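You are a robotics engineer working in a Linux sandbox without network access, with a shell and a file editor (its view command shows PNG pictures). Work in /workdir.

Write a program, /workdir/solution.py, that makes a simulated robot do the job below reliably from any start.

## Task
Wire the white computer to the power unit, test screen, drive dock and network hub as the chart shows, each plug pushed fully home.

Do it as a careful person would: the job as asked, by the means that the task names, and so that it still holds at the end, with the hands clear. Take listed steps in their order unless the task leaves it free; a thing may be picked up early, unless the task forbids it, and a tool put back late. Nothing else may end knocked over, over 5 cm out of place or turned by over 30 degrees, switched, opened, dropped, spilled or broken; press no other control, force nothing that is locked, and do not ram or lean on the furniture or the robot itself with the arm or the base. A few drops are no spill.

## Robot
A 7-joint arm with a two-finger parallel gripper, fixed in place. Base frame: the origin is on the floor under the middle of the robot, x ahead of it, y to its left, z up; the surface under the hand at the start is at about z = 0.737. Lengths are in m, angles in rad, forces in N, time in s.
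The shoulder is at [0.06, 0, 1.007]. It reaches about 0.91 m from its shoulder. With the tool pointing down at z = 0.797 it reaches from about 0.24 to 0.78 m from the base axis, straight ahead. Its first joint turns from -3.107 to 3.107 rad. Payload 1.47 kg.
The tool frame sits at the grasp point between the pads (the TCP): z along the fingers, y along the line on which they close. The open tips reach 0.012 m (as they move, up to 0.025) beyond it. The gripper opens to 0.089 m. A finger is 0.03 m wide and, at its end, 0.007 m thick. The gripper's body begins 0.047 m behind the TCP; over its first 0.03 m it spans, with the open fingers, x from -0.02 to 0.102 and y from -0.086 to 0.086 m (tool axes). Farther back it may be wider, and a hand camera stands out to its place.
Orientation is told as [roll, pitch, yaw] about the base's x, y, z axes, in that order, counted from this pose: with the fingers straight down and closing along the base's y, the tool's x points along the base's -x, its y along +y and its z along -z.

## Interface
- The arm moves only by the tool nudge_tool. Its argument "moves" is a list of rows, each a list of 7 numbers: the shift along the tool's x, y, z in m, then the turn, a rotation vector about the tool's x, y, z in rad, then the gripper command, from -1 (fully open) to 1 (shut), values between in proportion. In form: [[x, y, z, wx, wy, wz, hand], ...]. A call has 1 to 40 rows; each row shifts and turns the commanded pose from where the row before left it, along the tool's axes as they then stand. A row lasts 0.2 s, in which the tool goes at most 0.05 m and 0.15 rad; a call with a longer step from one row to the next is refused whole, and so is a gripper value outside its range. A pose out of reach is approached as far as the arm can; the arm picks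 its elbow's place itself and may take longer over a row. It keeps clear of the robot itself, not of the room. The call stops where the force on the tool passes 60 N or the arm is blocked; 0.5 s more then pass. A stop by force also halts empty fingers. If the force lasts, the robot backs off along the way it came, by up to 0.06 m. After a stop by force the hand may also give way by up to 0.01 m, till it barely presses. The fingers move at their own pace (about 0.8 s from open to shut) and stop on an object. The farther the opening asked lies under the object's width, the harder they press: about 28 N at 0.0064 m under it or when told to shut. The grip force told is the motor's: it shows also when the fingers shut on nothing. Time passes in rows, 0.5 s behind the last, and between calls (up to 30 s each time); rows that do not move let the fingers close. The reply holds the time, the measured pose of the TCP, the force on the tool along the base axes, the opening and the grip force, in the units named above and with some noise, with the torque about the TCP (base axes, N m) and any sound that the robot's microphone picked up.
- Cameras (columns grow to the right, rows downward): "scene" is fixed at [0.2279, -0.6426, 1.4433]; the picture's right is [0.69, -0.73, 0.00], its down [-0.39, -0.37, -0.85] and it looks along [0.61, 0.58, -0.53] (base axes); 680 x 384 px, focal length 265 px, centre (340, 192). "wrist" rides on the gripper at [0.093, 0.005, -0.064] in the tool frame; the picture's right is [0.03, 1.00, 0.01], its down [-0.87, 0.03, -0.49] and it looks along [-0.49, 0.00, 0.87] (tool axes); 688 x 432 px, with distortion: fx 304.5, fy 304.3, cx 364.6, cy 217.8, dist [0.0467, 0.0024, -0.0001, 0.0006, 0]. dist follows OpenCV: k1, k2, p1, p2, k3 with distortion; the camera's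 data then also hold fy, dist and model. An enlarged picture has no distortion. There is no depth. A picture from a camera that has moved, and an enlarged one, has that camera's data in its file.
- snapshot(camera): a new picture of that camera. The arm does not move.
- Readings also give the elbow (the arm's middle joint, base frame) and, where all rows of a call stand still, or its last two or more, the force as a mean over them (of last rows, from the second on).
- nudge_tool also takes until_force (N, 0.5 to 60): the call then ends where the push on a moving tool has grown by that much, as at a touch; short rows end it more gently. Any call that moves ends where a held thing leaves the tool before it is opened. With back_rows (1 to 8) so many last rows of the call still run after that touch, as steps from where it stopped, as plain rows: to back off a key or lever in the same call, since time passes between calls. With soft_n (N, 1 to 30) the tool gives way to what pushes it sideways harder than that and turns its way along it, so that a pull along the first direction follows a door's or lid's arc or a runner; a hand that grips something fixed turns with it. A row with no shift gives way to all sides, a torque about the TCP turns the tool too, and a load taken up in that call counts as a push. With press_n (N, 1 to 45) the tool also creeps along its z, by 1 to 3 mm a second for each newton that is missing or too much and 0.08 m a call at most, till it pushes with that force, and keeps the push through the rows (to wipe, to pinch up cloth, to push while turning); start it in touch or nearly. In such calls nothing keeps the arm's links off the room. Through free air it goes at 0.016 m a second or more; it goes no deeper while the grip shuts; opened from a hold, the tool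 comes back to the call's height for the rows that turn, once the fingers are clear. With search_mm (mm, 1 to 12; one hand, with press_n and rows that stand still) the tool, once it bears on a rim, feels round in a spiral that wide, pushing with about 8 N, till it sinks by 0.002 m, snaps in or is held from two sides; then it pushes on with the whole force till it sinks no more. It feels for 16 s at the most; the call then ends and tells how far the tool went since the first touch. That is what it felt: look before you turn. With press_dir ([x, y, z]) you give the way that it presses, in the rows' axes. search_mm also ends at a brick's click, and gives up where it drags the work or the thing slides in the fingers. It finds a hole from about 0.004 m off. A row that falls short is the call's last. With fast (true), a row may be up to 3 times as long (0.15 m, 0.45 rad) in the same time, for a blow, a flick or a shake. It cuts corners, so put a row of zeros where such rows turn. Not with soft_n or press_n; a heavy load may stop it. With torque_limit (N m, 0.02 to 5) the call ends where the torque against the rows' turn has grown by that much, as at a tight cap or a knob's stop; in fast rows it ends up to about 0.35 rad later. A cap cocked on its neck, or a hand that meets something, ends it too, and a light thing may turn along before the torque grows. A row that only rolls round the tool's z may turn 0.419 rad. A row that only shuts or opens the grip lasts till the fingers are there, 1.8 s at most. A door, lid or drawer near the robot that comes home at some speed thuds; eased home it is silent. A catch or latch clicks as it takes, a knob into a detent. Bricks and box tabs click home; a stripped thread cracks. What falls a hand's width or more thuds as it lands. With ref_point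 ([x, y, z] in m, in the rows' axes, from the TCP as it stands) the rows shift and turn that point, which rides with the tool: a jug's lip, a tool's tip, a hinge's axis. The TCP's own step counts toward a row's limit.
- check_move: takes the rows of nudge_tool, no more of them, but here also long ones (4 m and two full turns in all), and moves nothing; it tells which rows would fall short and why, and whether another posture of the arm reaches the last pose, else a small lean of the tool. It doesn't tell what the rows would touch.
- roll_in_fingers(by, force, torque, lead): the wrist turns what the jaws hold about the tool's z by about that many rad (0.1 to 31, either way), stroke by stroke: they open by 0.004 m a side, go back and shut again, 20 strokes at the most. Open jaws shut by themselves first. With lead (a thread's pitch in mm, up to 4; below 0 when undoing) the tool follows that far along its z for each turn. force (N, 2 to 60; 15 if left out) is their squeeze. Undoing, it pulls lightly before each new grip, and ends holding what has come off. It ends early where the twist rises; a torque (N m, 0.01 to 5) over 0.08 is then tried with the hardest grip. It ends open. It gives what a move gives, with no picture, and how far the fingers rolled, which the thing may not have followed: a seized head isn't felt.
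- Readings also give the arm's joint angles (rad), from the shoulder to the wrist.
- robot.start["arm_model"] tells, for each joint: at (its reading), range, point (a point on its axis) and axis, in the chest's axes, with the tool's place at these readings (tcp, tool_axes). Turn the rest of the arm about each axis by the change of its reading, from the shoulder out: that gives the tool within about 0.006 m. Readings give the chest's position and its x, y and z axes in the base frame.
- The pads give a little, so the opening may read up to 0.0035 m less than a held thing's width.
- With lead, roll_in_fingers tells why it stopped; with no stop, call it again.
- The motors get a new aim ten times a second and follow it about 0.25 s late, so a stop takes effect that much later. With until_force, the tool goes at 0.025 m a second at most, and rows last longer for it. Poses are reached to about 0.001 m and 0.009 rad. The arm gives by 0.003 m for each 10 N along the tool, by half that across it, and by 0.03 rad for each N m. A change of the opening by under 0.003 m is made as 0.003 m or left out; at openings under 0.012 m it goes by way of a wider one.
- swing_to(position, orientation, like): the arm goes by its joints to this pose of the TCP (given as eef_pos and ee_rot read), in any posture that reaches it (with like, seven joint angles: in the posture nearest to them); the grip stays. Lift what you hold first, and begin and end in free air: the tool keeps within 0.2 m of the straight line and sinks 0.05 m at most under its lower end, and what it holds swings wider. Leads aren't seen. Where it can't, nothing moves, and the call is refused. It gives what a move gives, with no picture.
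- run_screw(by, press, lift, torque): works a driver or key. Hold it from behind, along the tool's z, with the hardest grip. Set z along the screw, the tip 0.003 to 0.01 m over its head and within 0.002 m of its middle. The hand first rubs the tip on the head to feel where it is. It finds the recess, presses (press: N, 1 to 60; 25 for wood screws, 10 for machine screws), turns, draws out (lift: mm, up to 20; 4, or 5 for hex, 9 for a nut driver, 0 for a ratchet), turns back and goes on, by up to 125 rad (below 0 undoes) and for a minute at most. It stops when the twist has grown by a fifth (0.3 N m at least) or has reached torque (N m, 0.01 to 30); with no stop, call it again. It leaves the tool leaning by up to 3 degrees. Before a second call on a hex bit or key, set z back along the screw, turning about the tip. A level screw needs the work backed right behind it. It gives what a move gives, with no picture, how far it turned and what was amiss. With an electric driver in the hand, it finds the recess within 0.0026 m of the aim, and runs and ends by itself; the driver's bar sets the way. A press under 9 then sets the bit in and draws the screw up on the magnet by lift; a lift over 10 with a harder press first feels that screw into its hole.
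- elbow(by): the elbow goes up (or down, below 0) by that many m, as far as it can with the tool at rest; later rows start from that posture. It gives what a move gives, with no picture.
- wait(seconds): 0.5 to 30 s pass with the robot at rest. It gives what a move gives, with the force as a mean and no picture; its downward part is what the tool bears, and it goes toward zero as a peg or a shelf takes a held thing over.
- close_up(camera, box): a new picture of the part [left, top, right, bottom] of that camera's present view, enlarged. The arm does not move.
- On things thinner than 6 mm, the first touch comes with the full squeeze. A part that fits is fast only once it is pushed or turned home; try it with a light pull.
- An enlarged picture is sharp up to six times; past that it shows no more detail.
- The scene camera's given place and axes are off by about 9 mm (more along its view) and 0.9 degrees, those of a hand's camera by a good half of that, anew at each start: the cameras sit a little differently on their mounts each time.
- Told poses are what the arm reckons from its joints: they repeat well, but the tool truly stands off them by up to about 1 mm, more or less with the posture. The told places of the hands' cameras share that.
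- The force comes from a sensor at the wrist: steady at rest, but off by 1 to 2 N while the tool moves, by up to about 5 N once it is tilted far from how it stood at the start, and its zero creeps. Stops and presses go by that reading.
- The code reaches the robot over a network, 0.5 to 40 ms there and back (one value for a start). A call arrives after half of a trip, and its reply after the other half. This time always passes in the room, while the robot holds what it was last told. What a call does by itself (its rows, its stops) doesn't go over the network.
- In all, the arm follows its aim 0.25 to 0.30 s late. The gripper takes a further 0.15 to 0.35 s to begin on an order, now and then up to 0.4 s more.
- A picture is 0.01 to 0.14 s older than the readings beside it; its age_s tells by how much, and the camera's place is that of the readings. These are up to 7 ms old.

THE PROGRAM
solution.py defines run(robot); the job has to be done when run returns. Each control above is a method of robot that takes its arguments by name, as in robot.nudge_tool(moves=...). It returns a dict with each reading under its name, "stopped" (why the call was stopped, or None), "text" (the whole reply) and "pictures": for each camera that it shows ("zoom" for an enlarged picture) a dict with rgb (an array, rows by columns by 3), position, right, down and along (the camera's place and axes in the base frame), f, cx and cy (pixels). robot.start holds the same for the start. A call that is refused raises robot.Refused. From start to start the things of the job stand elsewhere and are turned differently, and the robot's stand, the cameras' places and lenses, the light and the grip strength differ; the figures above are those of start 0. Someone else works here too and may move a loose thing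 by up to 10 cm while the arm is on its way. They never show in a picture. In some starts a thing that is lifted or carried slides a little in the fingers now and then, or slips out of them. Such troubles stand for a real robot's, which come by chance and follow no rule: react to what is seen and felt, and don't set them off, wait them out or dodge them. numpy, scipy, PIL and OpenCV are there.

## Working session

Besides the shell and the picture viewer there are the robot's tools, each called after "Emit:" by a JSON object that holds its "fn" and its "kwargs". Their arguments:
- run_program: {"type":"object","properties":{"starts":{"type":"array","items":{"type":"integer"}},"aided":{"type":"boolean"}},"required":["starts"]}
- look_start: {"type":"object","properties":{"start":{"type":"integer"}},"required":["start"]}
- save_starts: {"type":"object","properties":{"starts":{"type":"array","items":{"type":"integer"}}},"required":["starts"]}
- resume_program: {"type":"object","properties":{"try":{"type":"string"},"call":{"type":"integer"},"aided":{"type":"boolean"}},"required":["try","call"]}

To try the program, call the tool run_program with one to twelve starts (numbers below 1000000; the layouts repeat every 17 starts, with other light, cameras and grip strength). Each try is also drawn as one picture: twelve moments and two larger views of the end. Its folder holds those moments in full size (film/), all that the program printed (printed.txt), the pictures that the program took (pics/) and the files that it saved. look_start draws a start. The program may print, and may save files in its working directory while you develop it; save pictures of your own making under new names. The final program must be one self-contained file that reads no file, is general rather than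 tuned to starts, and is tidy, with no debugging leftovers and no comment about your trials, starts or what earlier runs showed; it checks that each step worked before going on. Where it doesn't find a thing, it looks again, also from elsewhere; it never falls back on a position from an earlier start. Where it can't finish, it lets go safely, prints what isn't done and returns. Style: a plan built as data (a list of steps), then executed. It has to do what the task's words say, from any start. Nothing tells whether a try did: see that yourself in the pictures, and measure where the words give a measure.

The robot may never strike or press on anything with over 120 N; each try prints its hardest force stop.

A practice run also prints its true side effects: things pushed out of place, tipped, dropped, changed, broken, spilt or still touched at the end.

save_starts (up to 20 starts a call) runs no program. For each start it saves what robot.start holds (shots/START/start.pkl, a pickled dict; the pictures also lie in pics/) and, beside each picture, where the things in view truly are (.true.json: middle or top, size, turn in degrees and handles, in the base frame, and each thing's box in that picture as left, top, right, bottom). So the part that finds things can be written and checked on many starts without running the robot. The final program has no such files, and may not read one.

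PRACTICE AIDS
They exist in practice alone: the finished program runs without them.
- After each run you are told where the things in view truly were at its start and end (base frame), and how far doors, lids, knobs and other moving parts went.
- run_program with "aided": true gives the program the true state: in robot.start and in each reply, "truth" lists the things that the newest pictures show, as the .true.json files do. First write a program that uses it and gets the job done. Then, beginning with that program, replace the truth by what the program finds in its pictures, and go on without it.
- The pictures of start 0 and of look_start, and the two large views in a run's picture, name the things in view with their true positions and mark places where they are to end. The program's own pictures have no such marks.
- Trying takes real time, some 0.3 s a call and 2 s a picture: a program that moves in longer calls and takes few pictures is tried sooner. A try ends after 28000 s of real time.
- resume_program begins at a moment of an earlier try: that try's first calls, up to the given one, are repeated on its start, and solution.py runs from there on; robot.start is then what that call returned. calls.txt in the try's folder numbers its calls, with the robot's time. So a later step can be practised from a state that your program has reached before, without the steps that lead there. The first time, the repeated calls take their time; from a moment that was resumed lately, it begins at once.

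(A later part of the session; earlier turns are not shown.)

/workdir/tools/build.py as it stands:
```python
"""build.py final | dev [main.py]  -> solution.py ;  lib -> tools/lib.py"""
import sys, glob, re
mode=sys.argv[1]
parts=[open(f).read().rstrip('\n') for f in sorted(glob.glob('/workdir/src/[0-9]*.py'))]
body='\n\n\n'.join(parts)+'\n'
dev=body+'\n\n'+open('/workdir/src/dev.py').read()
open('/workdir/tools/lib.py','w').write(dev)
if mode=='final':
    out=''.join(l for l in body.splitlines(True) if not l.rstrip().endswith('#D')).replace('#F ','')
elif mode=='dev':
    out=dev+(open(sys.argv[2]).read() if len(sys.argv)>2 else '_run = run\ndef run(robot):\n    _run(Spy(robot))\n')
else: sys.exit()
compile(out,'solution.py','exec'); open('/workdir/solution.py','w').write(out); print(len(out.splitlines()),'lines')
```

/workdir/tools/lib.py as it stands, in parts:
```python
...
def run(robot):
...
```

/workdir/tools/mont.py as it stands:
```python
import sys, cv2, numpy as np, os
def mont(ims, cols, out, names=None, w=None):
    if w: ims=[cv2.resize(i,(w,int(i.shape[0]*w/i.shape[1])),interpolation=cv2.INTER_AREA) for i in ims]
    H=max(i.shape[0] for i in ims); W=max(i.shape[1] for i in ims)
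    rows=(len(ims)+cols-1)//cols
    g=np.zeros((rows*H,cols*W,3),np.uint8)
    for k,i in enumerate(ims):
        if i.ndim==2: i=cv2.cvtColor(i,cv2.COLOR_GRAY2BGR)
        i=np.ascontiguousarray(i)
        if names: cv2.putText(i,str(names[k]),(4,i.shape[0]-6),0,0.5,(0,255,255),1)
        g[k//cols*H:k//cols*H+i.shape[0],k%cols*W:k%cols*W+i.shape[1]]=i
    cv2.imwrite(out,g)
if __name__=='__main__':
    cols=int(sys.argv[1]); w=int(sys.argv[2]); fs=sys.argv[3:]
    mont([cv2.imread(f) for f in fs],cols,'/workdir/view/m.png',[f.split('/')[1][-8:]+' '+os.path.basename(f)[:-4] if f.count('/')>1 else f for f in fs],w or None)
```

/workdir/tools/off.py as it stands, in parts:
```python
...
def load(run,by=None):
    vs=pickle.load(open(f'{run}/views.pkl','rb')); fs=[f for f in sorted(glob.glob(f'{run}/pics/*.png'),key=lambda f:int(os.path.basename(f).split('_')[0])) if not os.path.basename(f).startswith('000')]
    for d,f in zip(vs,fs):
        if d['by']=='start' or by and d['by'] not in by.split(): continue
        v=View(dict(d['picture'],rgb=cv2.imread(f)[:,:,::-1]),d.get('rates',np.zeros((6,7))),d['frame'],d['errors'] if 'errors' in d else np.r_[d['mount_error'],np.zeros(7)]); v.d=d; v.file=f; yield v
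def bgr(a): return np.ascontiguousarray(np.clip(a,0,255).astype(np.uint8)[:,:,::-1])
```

```bash
cd /workdir; cat src/30_row.py
```

```text
def match_row(view):
    """Finds the line on which the units' faces stand by their colours; gives score, place and turn."""
    cell = 0.004
    xs, ys = ticks(-0.038, 0.046, cell), ticks(-0.39, 0.36, cell)
    pattern = np.zeros((len(xs), len(ys), 3), np.float32)
    for _, right, left, colour in UNITS:
        pattern[np.ix_(xs > 0, (ys > right) & (ys < left))] = np.log(colour)
    opponents = np.float32([[0.2, 1, 0.5], [0.2, -1, 0.5], [0.2, 0, -1]])
    pattern = pattern @ opponents
    best = (-1.0, None, 0.0)
    for turn in ticks(-0.7, 0.7, 0.02):
        grid = sheet(view.place * [1, 1, 0], level(turn), level(turn + np.pi / 2),
                     ticks(-0.2, 0.55, cell), ticks(-0.75, 0.75, cell))
        plan = np.log(view.sample(grid) + 25) @ opponents
        shown = view.shows(grid)
        plan[~shown] = np.median(plan[shown], axis=0)
        _, score, _, (column, row) = cv2.minMaxLoc(cv2.matchTemplate(plan, pattern, cv2.TM_CCOEFF_NORMED))
        if score > best[0]:
            best = (score, grid[row, column] - about_z(turn) @ [xs[0], ys[0], 0], turn)
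    return best


def socket_likeness(view, place, lead, cell, margin):
    """How well an empty socket, a dark hole with a rim, fits the face at each cell around a place."""
    width, height = lead.hole
    across, down = np.meshgrid(*[around(size / 2 + 0.0035, cell) for size in lead.hole])
    outside = (np.hypot(across, down) - width / 2 if width == height
               else np.maximum(abs(across) - width / 2, abs(down) - height / 2))
    soft = max(0.0003, 1.5 * view.pixel_size(place))
    hole = np.clip(0.5 - outside / soft, 0, 1)
    rim = np.clip(0.5 - (outside - 0.0008) / soft, 0, 1) - hole
    shapes = [np.float32(shape - shape.mean()) for shape in (hole, rim)]
    unmix = np.linalg.inv([[(one * other).sum() for one in shapes] for other in shapes])
    rows, columns = (around(cell * (count // 2 + margin), cell) for count in hole.shape)
    face = view.sample(sheet(place, -Z, -Y, rows, columns))
    window = np.ones(hole.shape, np.float32)
    explained = spread = tones = 0
    for channel in cv2.split(cv2.GaussianBlur(face - face.mean((0, 1)), (0, 0), 0.8)):
        sums = np.stack([cv2.matchTemplate(channel, shape, cv2.TM_CCORR) for shape in shapes], -1)
        tones = tones + sums @ unmix
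        explained = explained + (sums @ unmix * sums).sum(-1)
        spread = (spread + cv2.matchTemplate(channel ** 2, window, cv2.TM_CCORR) + 2 * window.size
                  - cv2.matchTemplate(channel, window, cv2.TM_CCORR) ** 2 / window.size)
    return explained / spread * (tones[..., 1] > tones[..., 0])


def match_sockets(view, places, reach, slack=0.0):
    """The common shift along the face at which the named sockets are seen within some slack, or None."""
    cell = max(0.00015, reach / 100)
    margin = round(reach / cell)
    scores = [socket_likeness(view, place, SOCKETS[name][0], cell, margin) for name, place in places.items()]
    score = np.mean([ndimage.maximum_filter(each, 1 + 2 * round(slack / cell)) for each in scores], axis=0)
    down, right = np.array(np.unravel_index(score.argmax(), score.shape)) - margin
    LAST['socket'] = score.max()  #D
    if score.max() < 0.55 or max(abs(down), abs(right)) == margin:
        return None
    return -cell * (down * Z + right * Y)


class Bench:
    """What is known of the work place."""

    def __init__(self, arm):
        self.arm = arm
        self.sockets = {name: np.array([0.0, y, SOCKET_HEIGHT]) for name, (_, y) in SOCKETS.items()}
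        self.chart = {}  # the left and the right socket of each lead
        self.plugged = set()
        self.located = self.checked = False

    def waiting(self, lead):
        return [name for name in self.chart[lead] if name not in self.plugged]

    def is_wired(self, lead):
        return lead in self.chart and not self.waiting(lead)

    def anchor(self, lead):
        """Where the cord leaves a plugged end of the lead; None if both ends are loose."""
        return next((self.sockets[name] - (PLUG_LENGTH + RELIEF_LENGTH) * X
                     for name in self.chart[lead] if name in self.plugged), None)

    def locate(self):
        self.find_units()
        self.measure_sockets()
        self.located = True

    def find_units(self):
        """Sets the bench frame roughly, from pictures taken high above."""
        arm = self.arm
        arm.unwind()
        arm.opening = 0.03
        for x, y, heading in ((0.40, 0.2, 0.1), (0.42, -0.05, -0.1), (0.30, 0.35, 0.5), (0.35, -0.25, -0.5)):
            arm.set_frame(np.array([0.0, 0.0, ROUGH_BENCH_HEIGHT, 0.0]))
            pose = np.array([x, y, 0.42, heading, 0.65, 0.0])
            for _ in range(2):
                arm.swing(pose)
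                score, place, turn = match_row(arm.look())
                log('row', score, place, turn)  #D
                if score < 0.45:
                    break
                arm.set_frame(arm.frame + np.r_[about_z(arm.frame[3]) @ place, turn])
                pose = np.array([-0.27, 0.0, 0.36, 0.0, 0.85, 0.0])
            else:
                view = arm.look(SOCKET_HEIGHT * Z, 0.32)
                shift = match_sockets(view, {name: place for name, place in self.sockets.items()
                                             if name.startswith("computer")}, 0.06, slack=0.003)
                log('coarse', shift, LAST['socket'])  #D
                if shift is not None:
                    place = view.cast(SOCKET_HEIGHT * Z + shift, SOCKET_HEIGHT) - SOCKET_HEIGHT * Z
                    arm.set_frame(arm.frame + np.r_[about_z(arm.frame[3]) @ place, 0.0])
                    return
        raise Setback("the row of units was not found")

    def socket_view(self, y, distance, heading, dip, lean, width):
        """Looks at the faces around y, from a direction that dips below the level."""
        target = np.array([0.0, y, SOCKET_HEIGHT])
        pose = np.r_[target - distance * (np.cos(dip) * level(heading) - np.sin(dip) * Z), heading, lean, 0.0]
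        self.arm.move(shifted(pose, pose[:3] - self.arm.camera(pose)[0]), rest=2)
        return self.arm.look(target, width)

    def measure_sockets(self):
        """Fits the bench frame, the sockets' places and the robot's own errors to views from many sides."""
        arm = self.arm
        stations = ((0.0, 0.42, 0.0, 0.95, 0.80, 0.26), (0.26, 0.26, 0.55, 0.95, 0.85, 0.2),
                    (0.0, 0.21, 0.75, 1.00, 0.90, 0.2), (0.0, 0.21, 0.0, 0.90, 1.10, 0.23),
                    (0.0, 0.22, 0.0, 1.00, 0.60, 0.23), (0.0, 0.21, -0.70, 1.00, 0.90, 0.2),
                    (-0.265, 0.23, -0.40, 0.95, 0.90, 0.22))
        views = [self.socket_view(*station) for station in stations]
        names = list(SOCKETS)
        nominal = np.array([self.sockets[name] for name in names])
        prior = np.r_[arm.frame, arm.errors, nominal.ravel()]
        spread = np.r_[[0.02] * 3, 0.05, [0.005] * 3, [0.008] * 3, [0.002] * 7,
                       [0.0001, 0.0005, 0.0001] * len(names)]

        def adopt(state):
            for view in views:
                view.correct(state[:4], state[4:17])
            return state[17:].reshape(-1, 3)

        def misfit(state):
            places = adopt(state)
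            errors = [(view.project(places[index]) - pixel) * view.pixel_size(places[index]) / 0.00012
                      for view, index, pixel in sightings]
            return np.r_[np.ravel(errors), (state - prior) / spread]

        state = prior
        for reach, needed in ((0.02, 5), (0.012, 10), (0.003, 16)):
            sightings = []
            for view, (index, place) in itertools.product(views, enumerate(adopt(state))):
                if view.shows(place + np.outer([-1, 1], [0, 0.011, 0.007])).all():
                    shift = match_sockets(view, {names[index]: place}, reach)
                    if shift is not None:
                        sightings.append((view, index, view.project(place + shift)))
            if len(sightings) < needed:
                raise Setback("too few sockets were seen")
            state = least_squares(misfit, state, x_scale=spread, loss="soft_l1", f_scale=2.0).x
            errors = abs(misfit(state)[:2 * len(sightings)])
            log('BA', len(sightings), [sum(s[0] is v for s in sightings) for v in views], errors.std() * .12, errors.max() * .12)  #D
        if np.percentile(errors, 80) > 5:
            raise Setback("the views of the sockets do not agree")
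        arm.set_frame(state[:4])
        arm.errors = state[4:17]
        self.sockets = dict(zip(names, adopt(state)))
        log('frame', state[:4].round(5).tolist(), 'mount', state[4:17].round(5).tolist(), '\n', ((adopt(state) - nominal).T * 1000).round(2))  #D

    def read_chart(self):
        """Notes the two sockets that the chart joins with each lead."""
        for y, x, height, lean in ((-0.1, -0.14, 0.30, 1.15), (0.05, -0.12, 0.24, 1.3), (-0.2, -0.10, 0.34, 1.05)):
            self.arm.move(np.array([x, y, height, 0.0, lean, 0.0]), rest=1)
            for view in ((np.array([0.2, y, 0.12]), 0.7), ()):
                drawn = trace_chart(self.arm.look(*view))
                if drawn:
                    self.chart = {lead: drawn.get(lead) or [name for name in SOCKETS if SOCKETS[name][0] == lead]
                                  for lead in LEADS}
                    return
        raise Setback("the chart could not be read")


def trace_chart(view):
    """Reads where the blue and yellow lines end; the other two leads have only two sockets each.

    The chart draws the sockets to scale, with a line running down from each one that is used.
    The inner two of the four uprights have one socket to go to, and so give the scale.
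    """
    cell = 0.001
    chart = view.sample(sheet(np.array([0.16, 0.0, 0.0]), np.array([0.34, 0.0, 0.94]), -Y,
                              ticks(0.02, 0.24, cell), ticks(-0.45, 0.45, cell)))
    red, green, blue = cv2.split(np.log(cv2.blur(chart, (1, 3)) + 8))
    tint = (red + green) / 2 - blue
    tint -= ndimage.median_filter(tint, size=(1, 15))
    votes = Counter()
    for line in tint:
        uprights = []
        for lead, stroke in ((BLUE, line < -0.25), (YELLOW, line > 0.25)):
            runs = ndimage.find_objects(ndimage.label(stroke)[0])
            uprights += [((run.start + run.stop) / 2, lead) for run, in runs if run.stop - run.start > 1]
        uprights.sort()
        for first in range(len(uprights) - 3):
            (usb, net, dock, hub), leads = zip(*uprights[first:first + 4])
            if leads == (BLUE, YELLOW, BLUE, YELLOW) and 0.025 < (dock - net) * cell < 0.08:
                scale = (SOCKETS["dock USB"][1] - SOCKETS["computer NET"][1]) / (dock - net)
                LAST.setdefault('chart', []).append([SOCKETS["computer NET"][1] + (at - net) * scale for at in (usb, hub)] + [dock - net])  #D
                votes[tuple(name for lead, at in ((BLUE, usb), (YELLOW, hub)) for name, (fits, y) in SOCKETS.items()
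                            if fits == lead and abs(SOCKETS["computer NET"][1] + (at - net) * scale - y) < 0.018)] += 1
    log('chart', votes, np.median(LAST.pop('chart', [[0]]), axis=0))  #D
    for names, count in votes.most_common(1):
        if len(names) == 2 and count >= max(8, 0.7 * sum(votes.values())):
            return {BLUE: [names[0], "dock USB"], YELLOW: ["computer NET", names[1]]}
    return None
```

```bash
cd /workdir; for r in runs/06[12]_*; do echo -n "$r "; grep -a -m1 ' frame ' $r/printed.txt | cut -c1-200; done; ls runs/062_start13603 | head -20
```

```text
runs/061_start11900 runs/061_start11901 runs/061_start11903 runs/061_start11904 runs/061_start11907 runs/061_start11908 runs/061_start11909 runs/061_start11910 runs/061_start11920 runs/061_start11924 runs/062_start11909 runs/062_start13600 runs/062_start13602 runs/062_start13603 runs/062_start13605 runs/062_start13607 runs/062_start13609 runs/062_start13610 runs/062_start13612 runs/062_start13616 calls.txt
film
film.png
log.txt
pics
printed.txt
solution.py
views.pkl
```

```bash
cd /workdir; cat src/10_head.py src/20_arm.py
```

```text
"""Wires the computer to the power unit, test screen, drive dock and network hub as the chart shows.

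Once the row of units is found, all work is done in the bench frame: its origin is on the bench
under the middle of the computer's face, x points into the units, y to the left and z up.
A hand pose is [x, y, z, heading, lean, roll]: the fingers lean towards the heading, with the
camera on that side, and roll turns the hand about the heading.
"""
import itertools
from collections import Counter, namedtuple
from functools import partial

import cv2
import numpy as np
from scipy import ndimage, sparse
from scipy.optimize import least_squares
from scipy.sparse.csgraph import dijkstra
from scipy.spatial.transform import Rotation

X, Y, Z = np.eye(3)

# The equipment's own build. Where it stands is found anew in each run.
Lead = namedtuple("Lead", "name colour cord width height corner tip hole")
BLACK = Lead("black power lead", (-0.35, -0.35, -0.3), 0.36,
             0.012, 0.012, 0.004, (0.0095, 0.0055), (0.0067, 0.0067))
WHITE = Lead("white video lead", (0.3, 0.3, 0.4), 0.29,
             0.021, 0.011, 0.002, (0.009, 0.014), (0.0152, 0.0057))
BLUE = Lead("blue USB lead", (-0.5, -0.5, 1.0), 0.28,
            0.017, 0.010, 0.002, (0.009, 0.012), (0.0132, 0.0057))
YELLOW = Lead("yellow network lead", (0.3, 0.3, -0.6), 0.36,
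              0.015, 0.013, 0.002, (0.013, 0.0117), (0.0129, 0.0092))
LEADS = (BLACK, WHITE, BLUE, YELLOW)
PLUG_LENGTH, RELIEF_LENGTH, RELIEF_WIDTH, CORD_WIDTH = 0.030, 0.010, 0.0075, 0.0045

SOCKETS = {  # the lead that fits, and the place along the row
    "power 19 V": (BLACK, 0.320), "screen VIDEO": (WHITE, 0.200),
    "computer 19 V": (BLACK, 0.092), "computer VIDEO": (WHITE, 0.048),
    "computer USB 1": (BLUE, 0.0), "computer USB 2": (BLUE, -0.046),
    "computer NET": (YELLOW, -0.092), "dock USB": (BLUE, -0.182),
    "hub A": (YELLOW, -0.263), "hub B": (YELLOW, -0.305), "hub C": (YELLOW, -0.347),
}
SOCKET_HEIGHT, UNIT_HEIGHT = 0.036, 0.070
UNITS = (  # depth, right edge, left edge, colour against the bench's
    (0.095, 0.285, 0.355, (0.5, 0.5, 0.5)), (0.070, 0.145, 0.255, (0.7, 0.7, 0.7)),
    (0.100, -0.116, 0.116, (1.4, 1.4, 1.3)), (0.085, -0.218, -0.146, (1.0, 0.45, 0.45)),
    (0.075, -0.366, -0.244, (0.45, 0.6, 0.85)),
)
KEEP_OUT = (  # low and high corners of where the hand must not go
    ((-1.0, -1.0, -1.0), (1.0, 1.0, -0.003)),  # the bench
    ((0.0, -0.368, 0.0), (0.10, 0.357, UNIT_HEIGHT)),  # the units
    ((0.050, 0.135, 0.0), (0.11, 0.265, 0.150)),  # the screen's panel
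    ((0.043, -0.220, 0.0), (0.11, -0.144, 0.125)),  # the drive in the dock
    ((0.11, -1.0, 0.0), (1.0, 1.0, 0.20)), ((0.16, -1.0, 0.0), (1.0, 1.0, 0.32)),  # things behind
    ((-0.27, 0.46, 0.0), (1.0, 1.0, 0.19)), ((-0.27, -1.0, 0.0), (1.0, -0.46, 0.19)),  # next benches
)
BENCH_FRONT, BENCH_RIGHT, BENCH_LEFT = -0.260, -0.404, 0.396
ROUGH_BENCH_HEIGHT = 0.737
FULL_OPENING, CORD_OPENING, RAKE_OPENING, PAD_GIVE = 0.0889, 0.02, 0.012, 0.0003
ON_ITS_SIDE = 0.8  # the roll beyond which a plug has to be tipped over before it is taken up
FINGER_CORNER = np.array([-0.015, 0.0, 0.025])  # lowest edge of the leaning fingers, tool axes


class Setback(Exception):
    """A step did not work out; it may be tried again."""


def wrap(angle):
    return (angle + np.pi) % (2 * np.pi) - np.pi


def level(heading):
    return np.array([np.cos(heading), np.sin(heading), 0.0])


def about_z(angle):
    return Rotation.from_rotvec(angle * Z).as_matrix()


def hand_axes(pose):
    heading, lean, roll = pose[3:]
    return Rotation.from_euler("ZXY", [heading, roll, -lean]).as_matrix() * [1, -1, -1]


def shifted(pose, shift):
    return np.r_[pose[:3] + shift, pose[3:]]


def ticks(low, high, step):
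    return low + step * np.arange(round((high - low) / step) + 1)


def around(half, step):
    return step * np.arange(-round(half / step), round(half / step) + 1)


def sheet(origin, down, right, rows, columns):
    """A grid of points on a plane, laid out like a picture."""
    return origin + rows[:, None, None] * down + columns[None, :, None] * right
def corrected(place, axes, rates, frame, errors):
    """Takes a told pose to the bench frame, allowing for the offsets of the joints' readings."""
    slip = rates @ errors[6:]
    back = about_z(-frame[3])
    return back @ (place + slip[:3] - frame[:3]), back @ Rotation.from_rotvec(slip[3:]).as_matrix() @ axes


def mounted(place, axes, errors):
    """Allows for how the camera sits on its mount."""
    return place + axes @ errors[:3], axes @ Rotation.from_rotvec(errors[3:6]).as_matrix()


class View:
    """A picture of the hand's camera, with the camera's pose in the bench frame."""

    def __init__(self, picture, rates, frame, errors):
        self.picture = picture
        self.rgb = np.asarray(picture["rgb"], np.float32)
        axes = Rotation.from_matrix(np.column_stack([picture["right"], picture["down"], picture["along"]]))
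        self.told = np.array(picture["position"], float), axes.as_matrix(), rates
        self.correct(frame, errors)

    def correct(self, frame, errors):
        self.place, self.axes = mounted(*corrected(*self.told, frame, errors), errors)

    def project(self, points):
        lens = self.picture
        local = (points - self.place) @ self.axes
        flat = local[..., :2] / np.maximum(local[..., 2:], 1e-3)
        if "dist" in lens:
            square = (flat ** 2).sum(-1, keepdims=True).clip(0, 3)
            flat = flat * (1 + lens["dist"][0] * square + lens["dist"][1] * square ** 2)
        return flat * [lens["f"], lens.get("fy", lens["f"])] + [lens["cx"], lens["cy"]]

    def cast(self, points, height):
        """Where the lines of sight through the points meet a level plane."""
        rays = points - self.place
        return self.place + rays * (height - self.place[2]) / rays[..., 2:]

    def shows(self, points):
        pixels = self.project(points)
        return ((pixels > 0) & (pixels < np.array(self.rgb.shape[1::-1]) - 1)).all(-1)

    def sample(self, grid):
        pixels = self.project(grid).astype(np.float32)
        return cv2.remap(self.rgb, pixels, None, cv2.INTER_LINEAR, borderMode=cv2.BORDER_REPLICATE)

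    def pixel_size(self, point):
        return np.linalg.norm(point - self.place) / self.picture["f"]


class Arm:
    """The robot, driven and read in the bench frame."""

    def __init__(self, robot):
        self.robot = robot
        self.reading = robot.start
        self.frame = np.array([0.0, 0.0, ROUGH_BENCH_HEIGHT, 0.0])  # origin and turn in the base frame
        self.errors = np.zeros(13)  # shift and turn of the camera on its mount, offsets of the joints
        self.opening = FULL_OPENING
        self.aim = np.zeros(6)
        self.aim = self.pose()
        self.lens = self._view(robot.start["pictures"]["wrist"])
        axes = hand_axes(self.aim)
        self.mount = axes.T @ (self.lens.place - self.aim[:3]), axes.T @ self.lens.axes

    def set_frame(self, frame):
        place = about_z(self.frame[3]) @ self.aim[:3] + self.frame[:3] - frame[:3]
        self.aim = np.r_[about_z(-frame[3]) @ place, self.aim[3] + self.frame[3] - frame[3], self.aim[4:]]
        self.frame = np.array(frame)

    def _chain(self, joints, point):
        """The tool's place and axes at these joint angles, and how each joint moves a point on it."""
        model = self.robot.start["arm_model"]
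        turn, shift, rates = np.eye(3), np.array(self.robot.start["chest position"]), []
        for pivot, hinge, angle in zip(model["point"], np.array(model["axis"]), np.subtract(joints, model["at"])):
            centre = turn @ pivot + shift
            rates.append(np.r_[np.cross(turn @ hinge, point - centre), turn @ hinge])
            turn = turn @ Rotation.from_rotvec(hinge * angle).as_matrix()
            shift = centre - turn @ pivot
        return turn @ model["tcp"] + shift, turn @ np.transpose(model["tool_axes"]), np.transpose(rates)

    def pose(self):
        place = np.array(self.reading["eef_pos"])
        axes = Rotation.from_euler("xyz", self.reading["ee_rot"]).as_matrix() * [-1, -1, 1]
        rates = self._chain(self.reading["joint angles"], place)[2]
        place, axes = corrected(place, axes, rates, self.frame, self.errors)
        heading, roll, tilt = Rotation.from_matrix(axes).as_euler("ZXY")
        return np.r_[place, self.aim[3] + wrap(heading - self.aim[3]), -tilt, roll]

    def force(self):
        return about_z(-self.frame[3]) @ self.reading.get("mean force", self.reading["contact_force"])

    def grip_width(self):
        return self.reading["grip_width"]

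    def _path(self, poses, step, turn):
        path = [self.aim]
        for pose in poses:
            change = pose - path[-1]
            angle = np.linalg.norm(change[3:]) * np.sqrt(1 + max(abs(pose[5]), abs(path[-1][5])))  # at the most
            count = int(max(np.linalg.norm(change[:3]) / step, angle / turn)) + 1
            path.extend(np.linspace(path[-1], pose, count + 1)[1:])
        return path

    def _rows(self, path):
        grip = float(np.clip(1 - 2 * self.opening / FULL_OPENING, -1, 1))
        rows = []
        for before, after in zip(path, path[1:]):
            back = hand_axes(before).T
            turn = Rotation.from_matrix(back @ hand_axes(after)).as_rotvec()
            rows.append(np.r_[back @ (after - before)[:3], turn, grip].tolist())
        return rows

    def move(self, *poses, step=0.04, rest=0, **options):
        """Goes through the poses and rests for some rows; tells whether it got there."""
        path = self._path(poses, step, 0.14)
        path += path[-1:] * rest
        for first in range(0, len(path) - 1, 40):
            part = path[first:first + 41]
            self.reading = self.robot.nudge_tool(moves=self._rows(part), **options)
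            self.aim = part[-1]
            if self.reading["stopped"] or any("out of reach" in key for key in self.reading):
                self.aim = self.pose()
                return False
        return True

    def can_move(self, *poses):
        rows = self._rows(self._path(poses, 0.2, 0.5))
        try:
            return "would fall short" not in self.robot.check_move(moves=rows)
        except self.robot.Refused:
            return False

    def grip(self, opening):
        self.opening = opening
        self.move(rest=1)

    def _posture(self, place, axes):
        """Joint angles that reach a base frame pose with the elbow up and the wrist unwound."""
        joints = np.array([np.arctan2(place[1], place[0]), -0.3, 0.0, 1.8, 0.0, 1.1, 0.0])
        freedom = np.array([1, 1, 0.02, 1, 1, 1, 1])
        for _ in range(40):
            tool, tool_axes, rates = self._chain(joints, place)
            twist = Rotation.from_matrix(axes @ tool_axes.T).as_rotvec()
            change = freedom * (rates.T @ np.linalg.solve(
                rates * freedom @ rates.T + 1e-4 * np.eye(6), np.r_[place - tool, twist]))
            joints += change / max(1, abs(change).max() / 0.3)
        return joints

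    def swing(self, pose):
        """Goes to a pose high above the bench, and into a relaxed posture."""
        turn = about_z(self.frame[3])
        place, axes = turn @ pose[:3] + self.frame[:3], turn @ hand_axes(pose)
        joints = self._posture(place, axes)
        for stages in (1, 4):  # a change too wide for one swing is made in several
            if abs(joints - self.reading["joint angles"]).max() > 0.3:
                self._swing_through(np.linspace(self.reading["joint angles"], joints, stages + 1)[1:])
        self.move(pose, rest=1)

    def _swing_through(self, postures):
        for joints in postures:
            place, axes, _ = self._chain(joints, np.zeros(3))
            try:
                self.reading = self.robot.swing_to(
                    position=place.tolist(), like=joints.tolist(),
                    orientation=Rotation.from_matrix(axes * [-1, 1, -1]).as_euler("xyz").tolist())
            except self.robot.Refused:
                log('swing refused')  #D
                return
            self.aim = self.pose()
            self.aim[3] = wrap(self.aim[3])
            if self.reading["stopped"]:
                log('*swing STOPPED', self.reading["stopped"])  #D
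                return

    def unwind(self):
        """Turns the upright hand to the middle of the last joint's range."""
        self.move(self.aim + [0, 0, 0, self.reading["joint angles"][6], 0, 0])
        self.aim = np.r_[self.aim[:3], wrap(self.aim[3]), self.aim[4:]]

    def camera(self, pose):
        """The camera's place and axes with the hand at a pose."""
        place, axes = self.mount
        hand = hand_axes(pose)
        return mounted(pose[:3] + hand @ place, hand @ axes, self.errors)

    def _view(self, picture):
        rates = self._chain(self.reading["joint angles"], np.array(picture["position"]))[2]
        return View(picture, rates, self.frame, self.errors)

    def look(self, point=None, width=None):
        """A picture of the whole view, or one enlarged to about that width around a point."""
        if point is None:
            return self._view(self.robot.snapshot(camera="wrist")["pictures"]["wrist"])
        self.lens.place, self.lens.axes = self.camera(self.pose())
        full = np.array(self.lens.rgb.shape[1::-1])
        size = full * np.clip(width / self.lens.pixel_size(point) / full[0], 1 / 6, 0.9)
        corner = np.clip(self.lens.project(point) - size / 2, 0, full - size)
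        box = np.r_[corner, corner + size].round().astype(int).tolist()
        return self._view(self.robot.close_up(camera="wrist", box=box)["pictures"]["zoom"])
```

```bash
cd /workdir; for r in runs/0{47,61,62}_*; do echo -n "${r#runs/} "; grep -a -m1 ' frame ' $r/log.txt | sed 's/0\././g' | cut -c1-200;  grep -a ' BA ' $r/log.txt | tail -1 | cut -c1-80; done 2>/dev/null | paste - - | cut -c1-260
```

```text
047_start8500 [22 28.5] frame [.68268, .1459, .73779, -.19666] mount [.00386, 8e-05, -.00347, -.00313, -.0012, -.0007, 1e-05, .00027, 6e-05, -.00106, .00024, .00048, 6e-05] 	[22 28.5] BA 27 [5, 2, 4, 5, 3, 4, 4] 0.0188 0.0925
047_start8503 [22 27.7] frame [.64525, .23858, .73629, -.05257] mount [-6e-05, .00197, -.00438, .00574, -.00638, -.00763, -1e-05, -5e-05, .0004, .00064, -.00088, .00047, -.00015] 	[22 27.7] BA 28 [5, 2, 3, 5, 4, 5, 4] 0.0255 0.1529
047_start8505 [22 26.6] frame [.60775, .30636, .73876, .17128] mount [-.0006, .00132, -.00039, .00648, -.00787, .01174, 1e-05, -.00011, .00025, 6e-05, -.0003, -.0002, .00072] 	[22 26.6] BA 28 [5, 2, 4, 5, 4, 4, 4] 0.015 0.1061
047_start8506 [22 26.3] frame [.62854, .16423, .73205, -.04837] mount [.00546, -.00161, -.00383, .00042, .0052, .00684, 8e-05, -.00024, .0001, .0003, -.00056, -.00042, .0003] 	[22 26.3] BA 30 [5, 2, 4, 5, 5, 5, 4] 0.0285 0.15
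047_start8507 [22 26.1] frame [.65663, .22324, .74794, .08778] mount [-.00053, -.00294, -.00488, -.00578, -.0026, .00383, 1e-05, -.00078, .00012, .0001, -.00035, .00074, .00031] 	[22 26.1] BA 27 [5, 2, 4, 5, 3, 4, 4] 0.0322 0.1655
047_start8508 [22 27.8] frame [.63672, .23496, .74755, -.07899] mount [-.00308, -.00057, -.00287, -.00042, .00504, .00565, -2e-05, .00017, .00032, -.00047, .00019, -.00068, 6e-05] 	[22 27.8] BA 25 [5, 2, 3, 5, 2, 4, 4] 0.0252 0.0996
047_start8509 [22 27.0] frame [.65475, .0982, .74282, -.2413] mount [-.00109, 4e-05, -.00374, .00643, .00511, -.00718, 2e-05, .00085, -.0003, 8e-05, -.00042, .00034, -.00056] 	[22 27.0] BA 27 [5, 2, 4, 5, 3, 4, 4] 0.0198 0.0776
047_start8511 [22 27.9] frame [.5862, .16403, .74412, .00755] mount [-.00182, -4e-05, -.01228, -.00243, -.00055, .00387, 5e-05, .00054, .00107, .0002, .00019, .00298, .00022] 	[22 27.9] BA 28 [5, 2, 4, 5, 4, 4, 4] 0.0271 0.1261
047_start8512 [22 29.7] frame [.60905, .20069, .73658, -.06152] mount [.0006, -.00233, -.00449, .00623, .00525, -.00724, 6e-05, 3e-05, -.00172, -.0011, -.00106, -.00119, -.00055] 	[22 29.7] BA 29 [5, 2, 4, 5, 4, 5, 4] 0.0441 0.1746
047_start8513 [22 31.4] frame [.54855, .26261, .74135, .07419] mount [-.00396, .00288, .00912, .00111, .00906, .00576, 1e-05, .00071, -.00033, -.00058, -1e-05, .00053, -5e-05] 	[22 31.4] BA 23 [5, 2, 3, 4, 0, 5, 4] 0.0142 0.0588
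047_start8514 [22 3.5] frame [.48464, .36295, .7458, .25158] mount [-.00098, .0051, -.00835, .00304, .00238, -.0056, -4e-05, .00022, 9e-05, -.00089, -.00015, .00011, -.00037] 	[22 30.5] BA 26 [5, 2, 3, 5, 2, 5, 4] 0.0323 0.1457
047_start8520 [22 27.5] frame [.64499, .23863, .73486, -.05348] mount [-.00414, -.00101, .00075, -.00408, .00967, -.00577, 1e-05, .00043, -.00078, .00046, -.00159, .00056, -.00057] 	[22 27.5] BA 27 [5, 2, 4, 5, 3, 4, 4] 0.0245 0.0962
061_start11900 [22 27.4] frame [.68153, .14571, .73751, -.19772] mount [-.00088, .00128, -.01702, .01042, -.00451, .00065, 2e-05, .00019, -.00036, .00031, 3e-05, .00036, .00014] 	[22 27.4] BA 29 [5, 2, 4, 5, 4, 5, 4] 0.0378 0.1331
061_start11901 [22 28.1] frame [.58593, .3166, .73623, .22577] mount [.00233, -.00018, .00066, .00104, -.00535, .00563, 4e-05, -4e-05, -.00034, -.00039, .00017, -.00036, .00047] 	[22 28.1] BA 27 [5, 2, 3, 5, 4, 4, 4] 0.03 0.1354
061_start11903 [22 27.0] frame [.64437, .23807, .73595, -.0544] mount [-.00224, .00027, -.00718, -.00352, -.00429, .00515, .0, -.00104, .00024, .00085, .00024, -.00038, .00037] 	[22 27.0] BA 28 [5, 2, 4, 5, 4, 4, 4] 0.0372 0.1501
061_start11904 [22 28.5] frame [.61273, .13438, .73064, -.00928] mount [-.00189, -.00386, -.0014, -1e-05, -.00214, -.00186, 1e-05, -.00011, .00112, .00011, .0003, .00067, -.00011] 	[22 28.5] BA 29 [5, 2, 4, 5, 5, 4, 4] 0.0356 0.2147
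061_start11907 [22 27.1] frame [.65673, .22303, .74751, .08702] mount [-.00236, .00682, -.00049, .00399, -.00481, -.00766, -5e-05, .00019, -.00086, .00025, -.00068, .00026, -.00019] 	[22 27.1] BA 26 [5, 2, 3, 4, 3, 5, 4] 0.0352 0.1602
061_start11908 [22 28.3] frame [.63688, .23466, .74691, -.07864] mount [-.00203, -.00216, .00568, -.01192, -.00308, -.00037, -4e-05, -.00044, -.00069, 3e-05, .00033, -.00152, .0002] 	[22 28.3] BA 25 [5, 2, 3, 4, 3, 4, 4] 0.0355 0.1462
061_start11909 [22 27.4] frame [.65404, .09884, .74239, -.24221] mount [-.00097, .00101, -.00159, .0041, -.00113, .00603, 1e-05, .00054, -.00055, .00026, .00158, -9e-05, .00037] 	[22 27.4] BA 27 [5, 2, 3, 5, 4, 4, 4] 0.0297 0.1305
061_start11910 [22 27.9] frame [.60677, .28196, .73202, -.02877] mount [.00295, -.00103, -.01251, .00377, .00258, -.00896, 1e-05, -.00144, -.00056, -5e-05, .00069, -.00237, -.00056] 	[22 27.9] BA 29 [5, 2, 4, 5, 5, 4, 4] 0.0311 0.1146
061_start11920 [22 27.1] frame [.64452, .23806, .73523, -.05268] mount [-.0035, -.00281, -.00519, .0062, .00079, 7e-05, .0, -4e-05, .00039, .00019, -.0002, .00052, -.00014] 	[22 27.1] BA 29 [5, 2, 4, 5, 4, 5, 4] 0.04 0.1953
061_start11924 [22 27.3] frame [.65664, .22346, .74696, .08936] mount [-.00134, -.00251, .00693, -.002, -.00937, -.00133, -2e-05, -.0, 9e-05, -.0002, -.00063, .00025, .00014] 	[22 27.3] BA 26 [5, 2, 4, 4, 3, 4, 4] 0.0256 0.1211
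062_start11909 [22 27.7] frame [.65416, .0987, .74263, -.24315] mount [-.00069, .00087, -.00208, .00279, -.00235, .00741, 3e-05, .00033, -.00017, .00026, .00141, .00054, .00041] 	[22 27.7] BA 28 [5, 2, 3, 5, 4, 5, 4] 0.0182 0.0726
062_start13600 [22 28.6] frame [.68206, .14604, .73659, -.19671] mount [-.00164, .00483, -.00223, -.00154, -.008, -.00177, -2e-05, .00068, .00119, -.00048, -.00314, .00045, .00017] 	[22 28.6] BA 27 [5, 2, 4, 5, 3, 4, 4] 0.0251 0.1232
062_start13602 [22 27.5] frame [.60856, .25146, .73643, -.03037] mount [-.00226, .00379, -.00962, .00148, -.00515, -.00987, -2e-05, -.00036, .00036, .00048, -.0, .00131, -.0003] 	[22 27.5] BA 29 [5, 2, 3, 5, 5, 5, 4] 0.0451 0.2215
062_start13603 [22 27.4] frame [.64459, .23901, .73073, -.05046] mount [.00214, .00493, .00947, -.00214, .01493, .00084, 6e-05, .00017, .00088, -.00015, .00034, -.00254, -.00033] 	[22 27.4] BA 25 [5, 2, 3, 5, 1, 5, 4] 0.0735 0.3342
062_start13605 [22 27.5] frame [.60773, .30631, .73947, .17137] mount [-.00292, -.00174, -.00149, -.0051, -.00708, .00285, -1e-05, -.0011, 7e-05, .00124, -.00074, .00128, .00032] 	[22 27.5] BA 23 [5, 2, 3, 5, 0, 4, 4] 0.0044 0.0203
062_start13607 [22 28.2] frame [.657, .22347, .74627, .08901] mount [-.00202, .00468, -.00626, .0017, -.00601, -.01144, -9e-05, -2e-05, .00011, -.00056, .00076, .00019, -.00034] 	[22 28.2] BA 23 [5, 2, 4, 4, 0, 4, 4] 0.0296 0.1169
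062_start13609 [22 27.6] frame [.65431, .09922, .7427, -.24277] mount [.00134, -.00333, -.01258, -.01071, -.00135, -.00308, -1e-05, .00067, .00041, 4e-05, .00302, -.0005, -.00015] 	[22 27.6] BA 28 [5, 2, 3, 5, 4, 5, 4] 0.034 0.1573
062_start13610 [22 28.4] frame [.60577, .28264, .73254, -.02668] mount [-.00292, -.00021, -.00795, -.00141, -.00913, .00314, -2e-05, -.0008, .00059, .00214, 2e-05, .00035, .00035] 	[22 28.4] BA 30 [5, 2, 5, 5, 5, 4, 4] 0.0208 0.102
062_start13612 [22 29.5] frame [.60941, .20042, .73681, -.06216] mount [.00062, .0024, .0005, .01027, .00425, -.00671, 3e-05, -.00059, -7e-05, -2e-05, .00011, -.00034, -.00044] 	[22 29.5] BA 24 [5, 2, 3, 5, 0, 5, 4] 0.0061 0.0372
062_start13616 [22 27.4] frame [.57611, .32329, .73542, .26081] mount [.00174, .00022, -.00834, -.00334, .00448, .00572, 7e-05, .00055, -2e-05, .00044, -.00032, .00073, .00018] 	[22 27.4] BA 30 [5, 2, 4, 5, 5, 5, 4] 0.0235 0.1532
```

```bash
cd /workdir; cat tools/off.py; cat src/dev.py | head -80
```

```text
import os,sys,glob,pickle,json
os.system('python3 /workdir/tools/build.py lib')
sys.path.insert(0,'/workdir/tools')
from lib import *
import lib
from mont import mont
def load(run,by=None):
    vs=pickle.load(open(f'{run}/views.pkl','rb')); fs=[f for f in sorted(glob.glob(f'{run}/pics/*.png'),key=lambda f:int(os.path.basename(f).split('_')[0])) if not os.path.basename(f).startswith('000')]
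    for d,f in zip(vs,fs):
        if d['by']=='start' or by and d['by'] not in by.split(): continue
        v=View(dict(d['picture'],rgb=cv2.imread(f)[:,:,::-1]),d.get('rates',np.zeros((6,7))),d['frame'],d['errors'] if 'errors' in d else np.r_[d['mount_error'],np.zeros(7)]); v.d=d; v.file=f; yield v
def bgr(a): return np.ascontiguousarray(np.clip(a,0,255).astype(np.uint8)[:,:,::-1])
# ---- development aids
import pickle, time, sys
np.set_printoptions(precision=4, suppress=True, linewidth=220)
LAST = {}
LOGF = [None]
DEV = dict(call=0, arm=None, truth=None, views=[], t=0)
def log(*a):
    a = [round(float(x), 4) if isinstance(x, (float, np.floating)) else x for x in a]
    if LOGF[0] is not False: print(f"[{DEV['call']} {DEV['t']}]", *a, file=LOGF[0] or sys.stdout, flush=True)
class Spy:
    def __init__(s, robot):
        s._r = robot; s.start = robot.start; s.Refused = robot.Refused
        LOGF[0] = open('log.txt', 'w')
    def __getattr__(s, name):
        def call(**k):
            DEV['call'] += 1
            try: r = getattr(s._r, name)(**k)
            except s.Refused as e:
                log('   REFUSED', name, str(e)[:200]); raise
            DEV['t'] = r.get('time_s', DEV['t'])
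            if r.get('truth') and name in ('snapshot', 'close_up'): DEV['truth'] = r['truth']
            if name == 'check_move' and 'would fall short' in r: log('   short', str(r['would fall short'])[:160])
            return r
        return call
def _caller():
    f = sys._getframe(2)
    while f.f_code.co_name in ('two_views', '<listcomp>'): f = f.f_back
    return f.f_code.co_name
_move, _look, _init = Arm.move, Arm.look, Arm.__init__
def _dmove(s, *p, **k):
    ok = _move(s, *p, **k); r = s.reading
    log('   mv', sys._getframe(1).f_code.co_name, s.pose().round(4), 'err', ((s.pose() - (p[-1] if p else s.aim))[:3] * 1000).round(1), 'F', s.force().round(1), 'w', r['grip_width'], 'q', np.round(r['joint angles'], 1), '' if ok else 'STOP ' + str(r['stopped'])[:70 + 300 * ('passed' in str(r['stopped']))], r.get('heard') or '')
    return ok
def _dlook(s, *a):
    v = _look(s, *a)
    DEV['views'].append(dict(call=DEV['call'], by=_caller(), tag=DEV.get('tag'), frame=s.frame, errors=s.errors, rates=v.told[2], pose=s.pose(), aim=s.aim, opening=s.opening, width=s.grip_width(), truth=DEV['truth'], args=a, mount=s.mount,
                             plugged=set(DEV['bench'].plugged) if 'bench' in DEV else set(), sockets=dict(DEV['bench'].sockets) if 'bench' in DEV else None,
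                             picture={k: x for k, x in v.picture.items() if k != 'rgb'}))
    pickle.dump(DEV['views'], open('views.pkl', 'wb'))
    return v
_binit = Bench.__init__
def _dbinit(s, *a):
    _binit(s, *a); DEV['bench'] = s
Arm.move, Arm.look, Bench.__init__ = _dmove, _dlook, _dbinit
def true_plugs(truth, frame, lead):
    """[(body centre, heading, tilt)] in the bench frame"""
    col = lead.name.split()[0]; out = []; B = about_z(-frame[3])
    for t in truth or []:
        if t['name'] == col + ' plug':
            c = B @ (np.array(t['centre']) - frame[:3]); h = np.radians(t['yaw'] + 90) - frame[3]
            out.append((c, wrap(h), t.get('tilt', 0)))
    return out
def versus(lead, plug, truth=None, frame=None):
    """truth minus estimate, in the plug's heading frame (mm), heading (deg), tilt"""
    c = true_plugs(truth or DEV['truth'], DEV['bench'].arm.frame if frame is None else frame, lead)
    if not c: return ''
    p, h, t = min(c, key=lambda x: np.linalg.norm(x[0] - plug[:3]))
    d = about_z(-plug[3]) @ (p - plug[:3]) - (lead.tip[0] - RELIEF_LENGTH) / 2 * X
    return f'TRUE{(d * 1000).round(1)} {np.degrees(wrap(2 * (h - plug[3])) / 2):.0f} {t}'
```

```bash
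cd /workdir; tools/py - <<'E'
from off import *
vs=list(load('runs/062_start13603','socket_view'))
print([v.file for v in vs])
mont([bgr(v.rgb) for v in vs],3,520) if False else None
import subprocess
subprocess.run(['tools/py','tools/mont.py','3','500']+[v.file for v in vs])
E
```

```text
['runs/062_start13603/pics/012_zoom.png', 'runs/062_start13603/pics/015_zoom.png', 'runs/062_start13603/pics/017_zoom.png', 'runs/062_start13603/pics/019_zoom.png', 'runs/062_start13603/pics/022_zoom.png', 'runs/062_start13603/pics/024_zoom.png', 'runs/062_start13603/pics/026_zoom.png']
```

View /workdir/view/m.png

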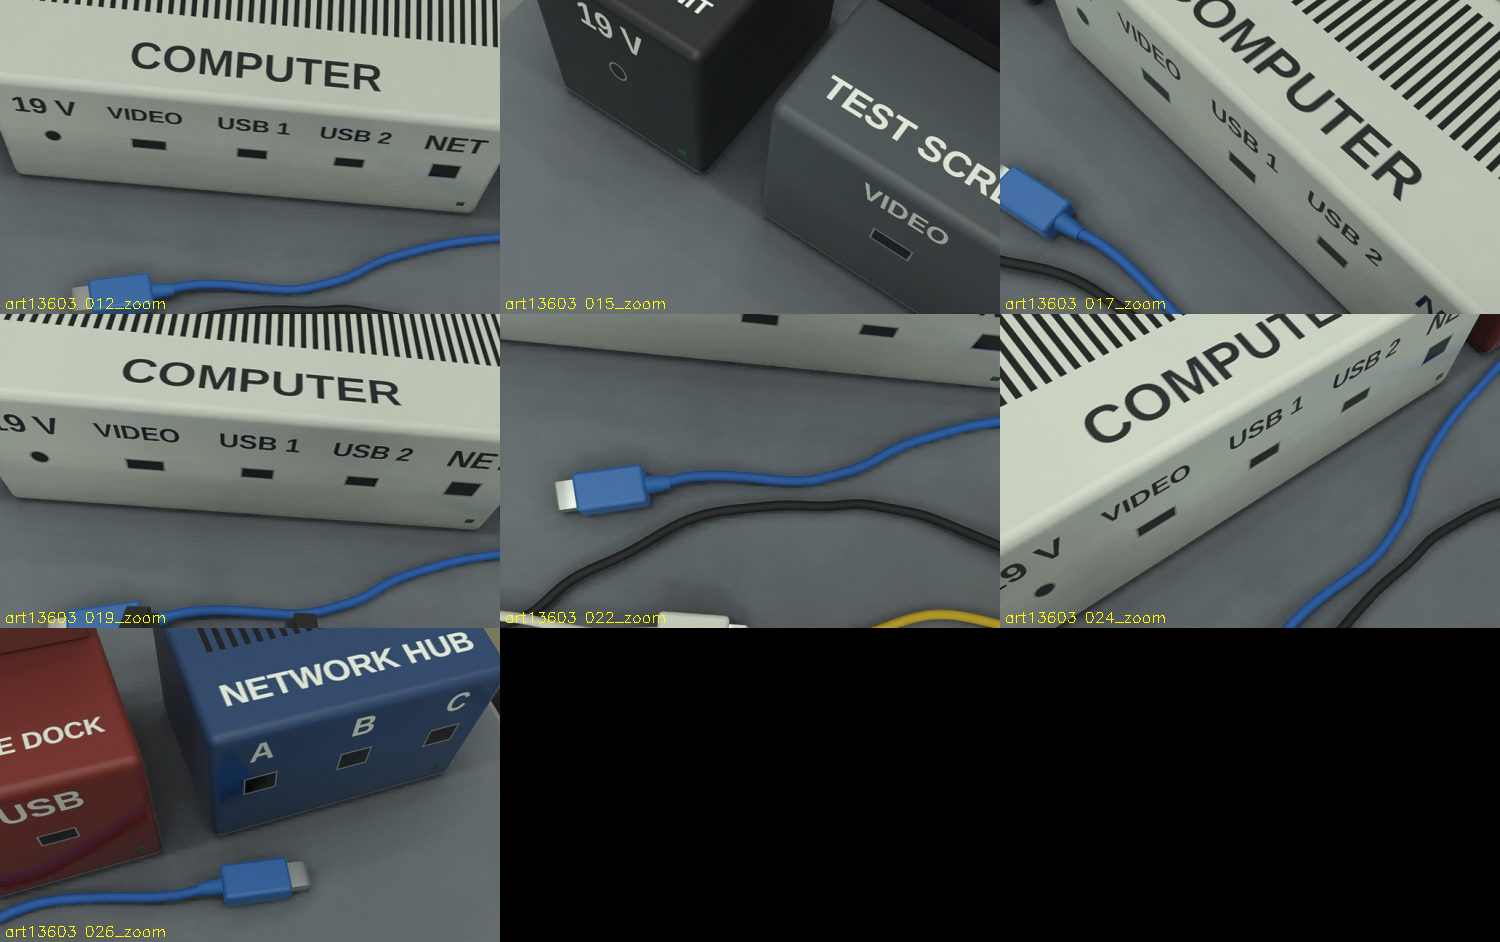

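Emit:
{"fn": "save_starts", "kwargs": {"starts": [13603]}}

```text
shots/13603: start.pkl, pics/000_scene.true.json, pics/000_wrist.true.json
```

```bash
cd /workdir; ls tools; grep -a ' mv ' runs/062_start13603/log.txt | head -12 | sed 's/0\././g' | cut -c1-200; head -30 runs/062_start13603/calls.txt | cut -c1-150
```

```text
brink.py
build.py
cam.py
crops.py
curves.py
depth.py
edge.py
explib.py
fits.py
gaps.py
insp.py
lat.py
lat2.py
lg
lib.py
lint.py
mont.py
off.py
onset.py
pmap.py
pp
pushes.py
py
resume.py
snare.py
sock.py
ss
sub.py
summ.py
tops.py
[1 4.0]    mv unwind [ .4076  .3451  .3475 -5.5006 -.002   .002 ] err [ .  -.2 -.1] F [-.2 -.3  .1] w .0889 q [.8 .  .  1.7 .  1.4 . ]  
[3 7.1]    mv swing [ .4005  .2001  .4199  .1068  .649  -.0024] err [ .5  .1 -.1] F [-.4 -.2  .8] w .0304 q [ .6 -.7  .   2.3 -.4  1.   .7]  
[6 11.1]    mv swing [-.27   -.      .36   -.0003  .848   .002 ] err [-. -.  .] F [-.1 -.6  .9] w .0304 q [ .9 -.6  .1  2.5 -.8  .9  1.4]  
[9 13.9]    mv socket_view [-.2659  .0008  .2648 -.0027  .798  -.0021] err [-.1  .  -.6] F [-.  -.7  .8] w .0304 q [ .8 -.5  .1  2.6 -1.   .7  1.6]  
[11 16.3]    mv socket_view [-.1428  .1721  .1334  .5476  .848   .    ] err [ .  -1.3 -.9] F [ .2 -.2  1.1] w .0304 q [ .7  .4  .   2.  -2.   .2  2.1]  
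[13 18.7]    mv socket_view [-.0904 -.0847  .0989  .7485  .896  -.0025] err [ .6 -1.   . ] F [-.  -.4  1.4] w .0304 q [-1.   .7  1.1  2.2 -3.   .1  2.1]  
[15 2.9]    mv socket_view [-.1178  .      .0862  .0024  1.098  -.0041] err [ .1 -.8 -.7] F [ .4 -.9  1.3] w .0304 q [-.4  .7  1.1  2.4 -2.3  1.2  2.4]  
[17 22.6]    mv socket_view [-.1621 -.0002  .1155 -.001   .604   .0008] err [ .1 -1.   .1] F [-.5 -.5  .5] w .0304 q [-.8  .6  1.5  2.4 -1.6  .9  1.8]  
[19 24.8]    mv socket_view [-.0938  .0794  .0981 -.6982  .902  -.0012] err [ .3 -.8 -.8] F [ .4 -.9  .6] w .0304 q [ .2  .9  .9  1.6 -1.6  1.6  2.3]  
[21 27.4]    mv socket_view [-.1325 -.2097  .109  -.3996  .9    -.0056] err [-.3 -1.5 -.2] F [-.3 -.9  .7] w .0304 q [-1.   .   1.3  2.6 -2.   .6  2.5]  
[23 31.0]    mv read_chart [-.141  -.0997  .2995  .003   1.1448 -.0034] err [-1.   .3 -.5] F [ .1 -.8  1.5] w .0304 q [-.4 -.6  .7  2.5 -2.   .   2.5]  
[25 34.0]    mv rise [-.2007  .1009  .4501 -.0641  .383   .0021] err [-.7  .9  .1] F [-.2 -.   .2] w .0304 q [ .6  .   .3  1.5 -.3  1.4  1. ]  
1 4.0 s nudge_tool
2 5.6 s swing_to
3 7.1 s nudge_tool
4 7.1 s snapshot
5 10.2 s swing_to
6 11.1 s nudge_tool
7 11.1 s snapshot
8 12.3 s close_up
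9 13.9 s nudge_tool
10 13.9 s close_up
11 16.3 s nudge_tool
12 16.3 s close_up
13 18.7 s nudge_tool
14 18.7 s close_up
15 20.9 s nudge_tool
16 20.9 s close_up
17 22.6 s nudge_tool
18 22.6 s close_up
19 24.8 s nudge_tool
20 24.8 s close_up
21 27.4 s nudge_tool
22 27.4 s close_up
23 31.0 s nudge_tool
24 31.0 s close_up
25 34.0 s nudge_tool
26 35.0 s nudge_tool
27 35.0 s close_up
28 35.0 s close_up
29 38.5 s nudge_tool
30 38.5 s close_up
```

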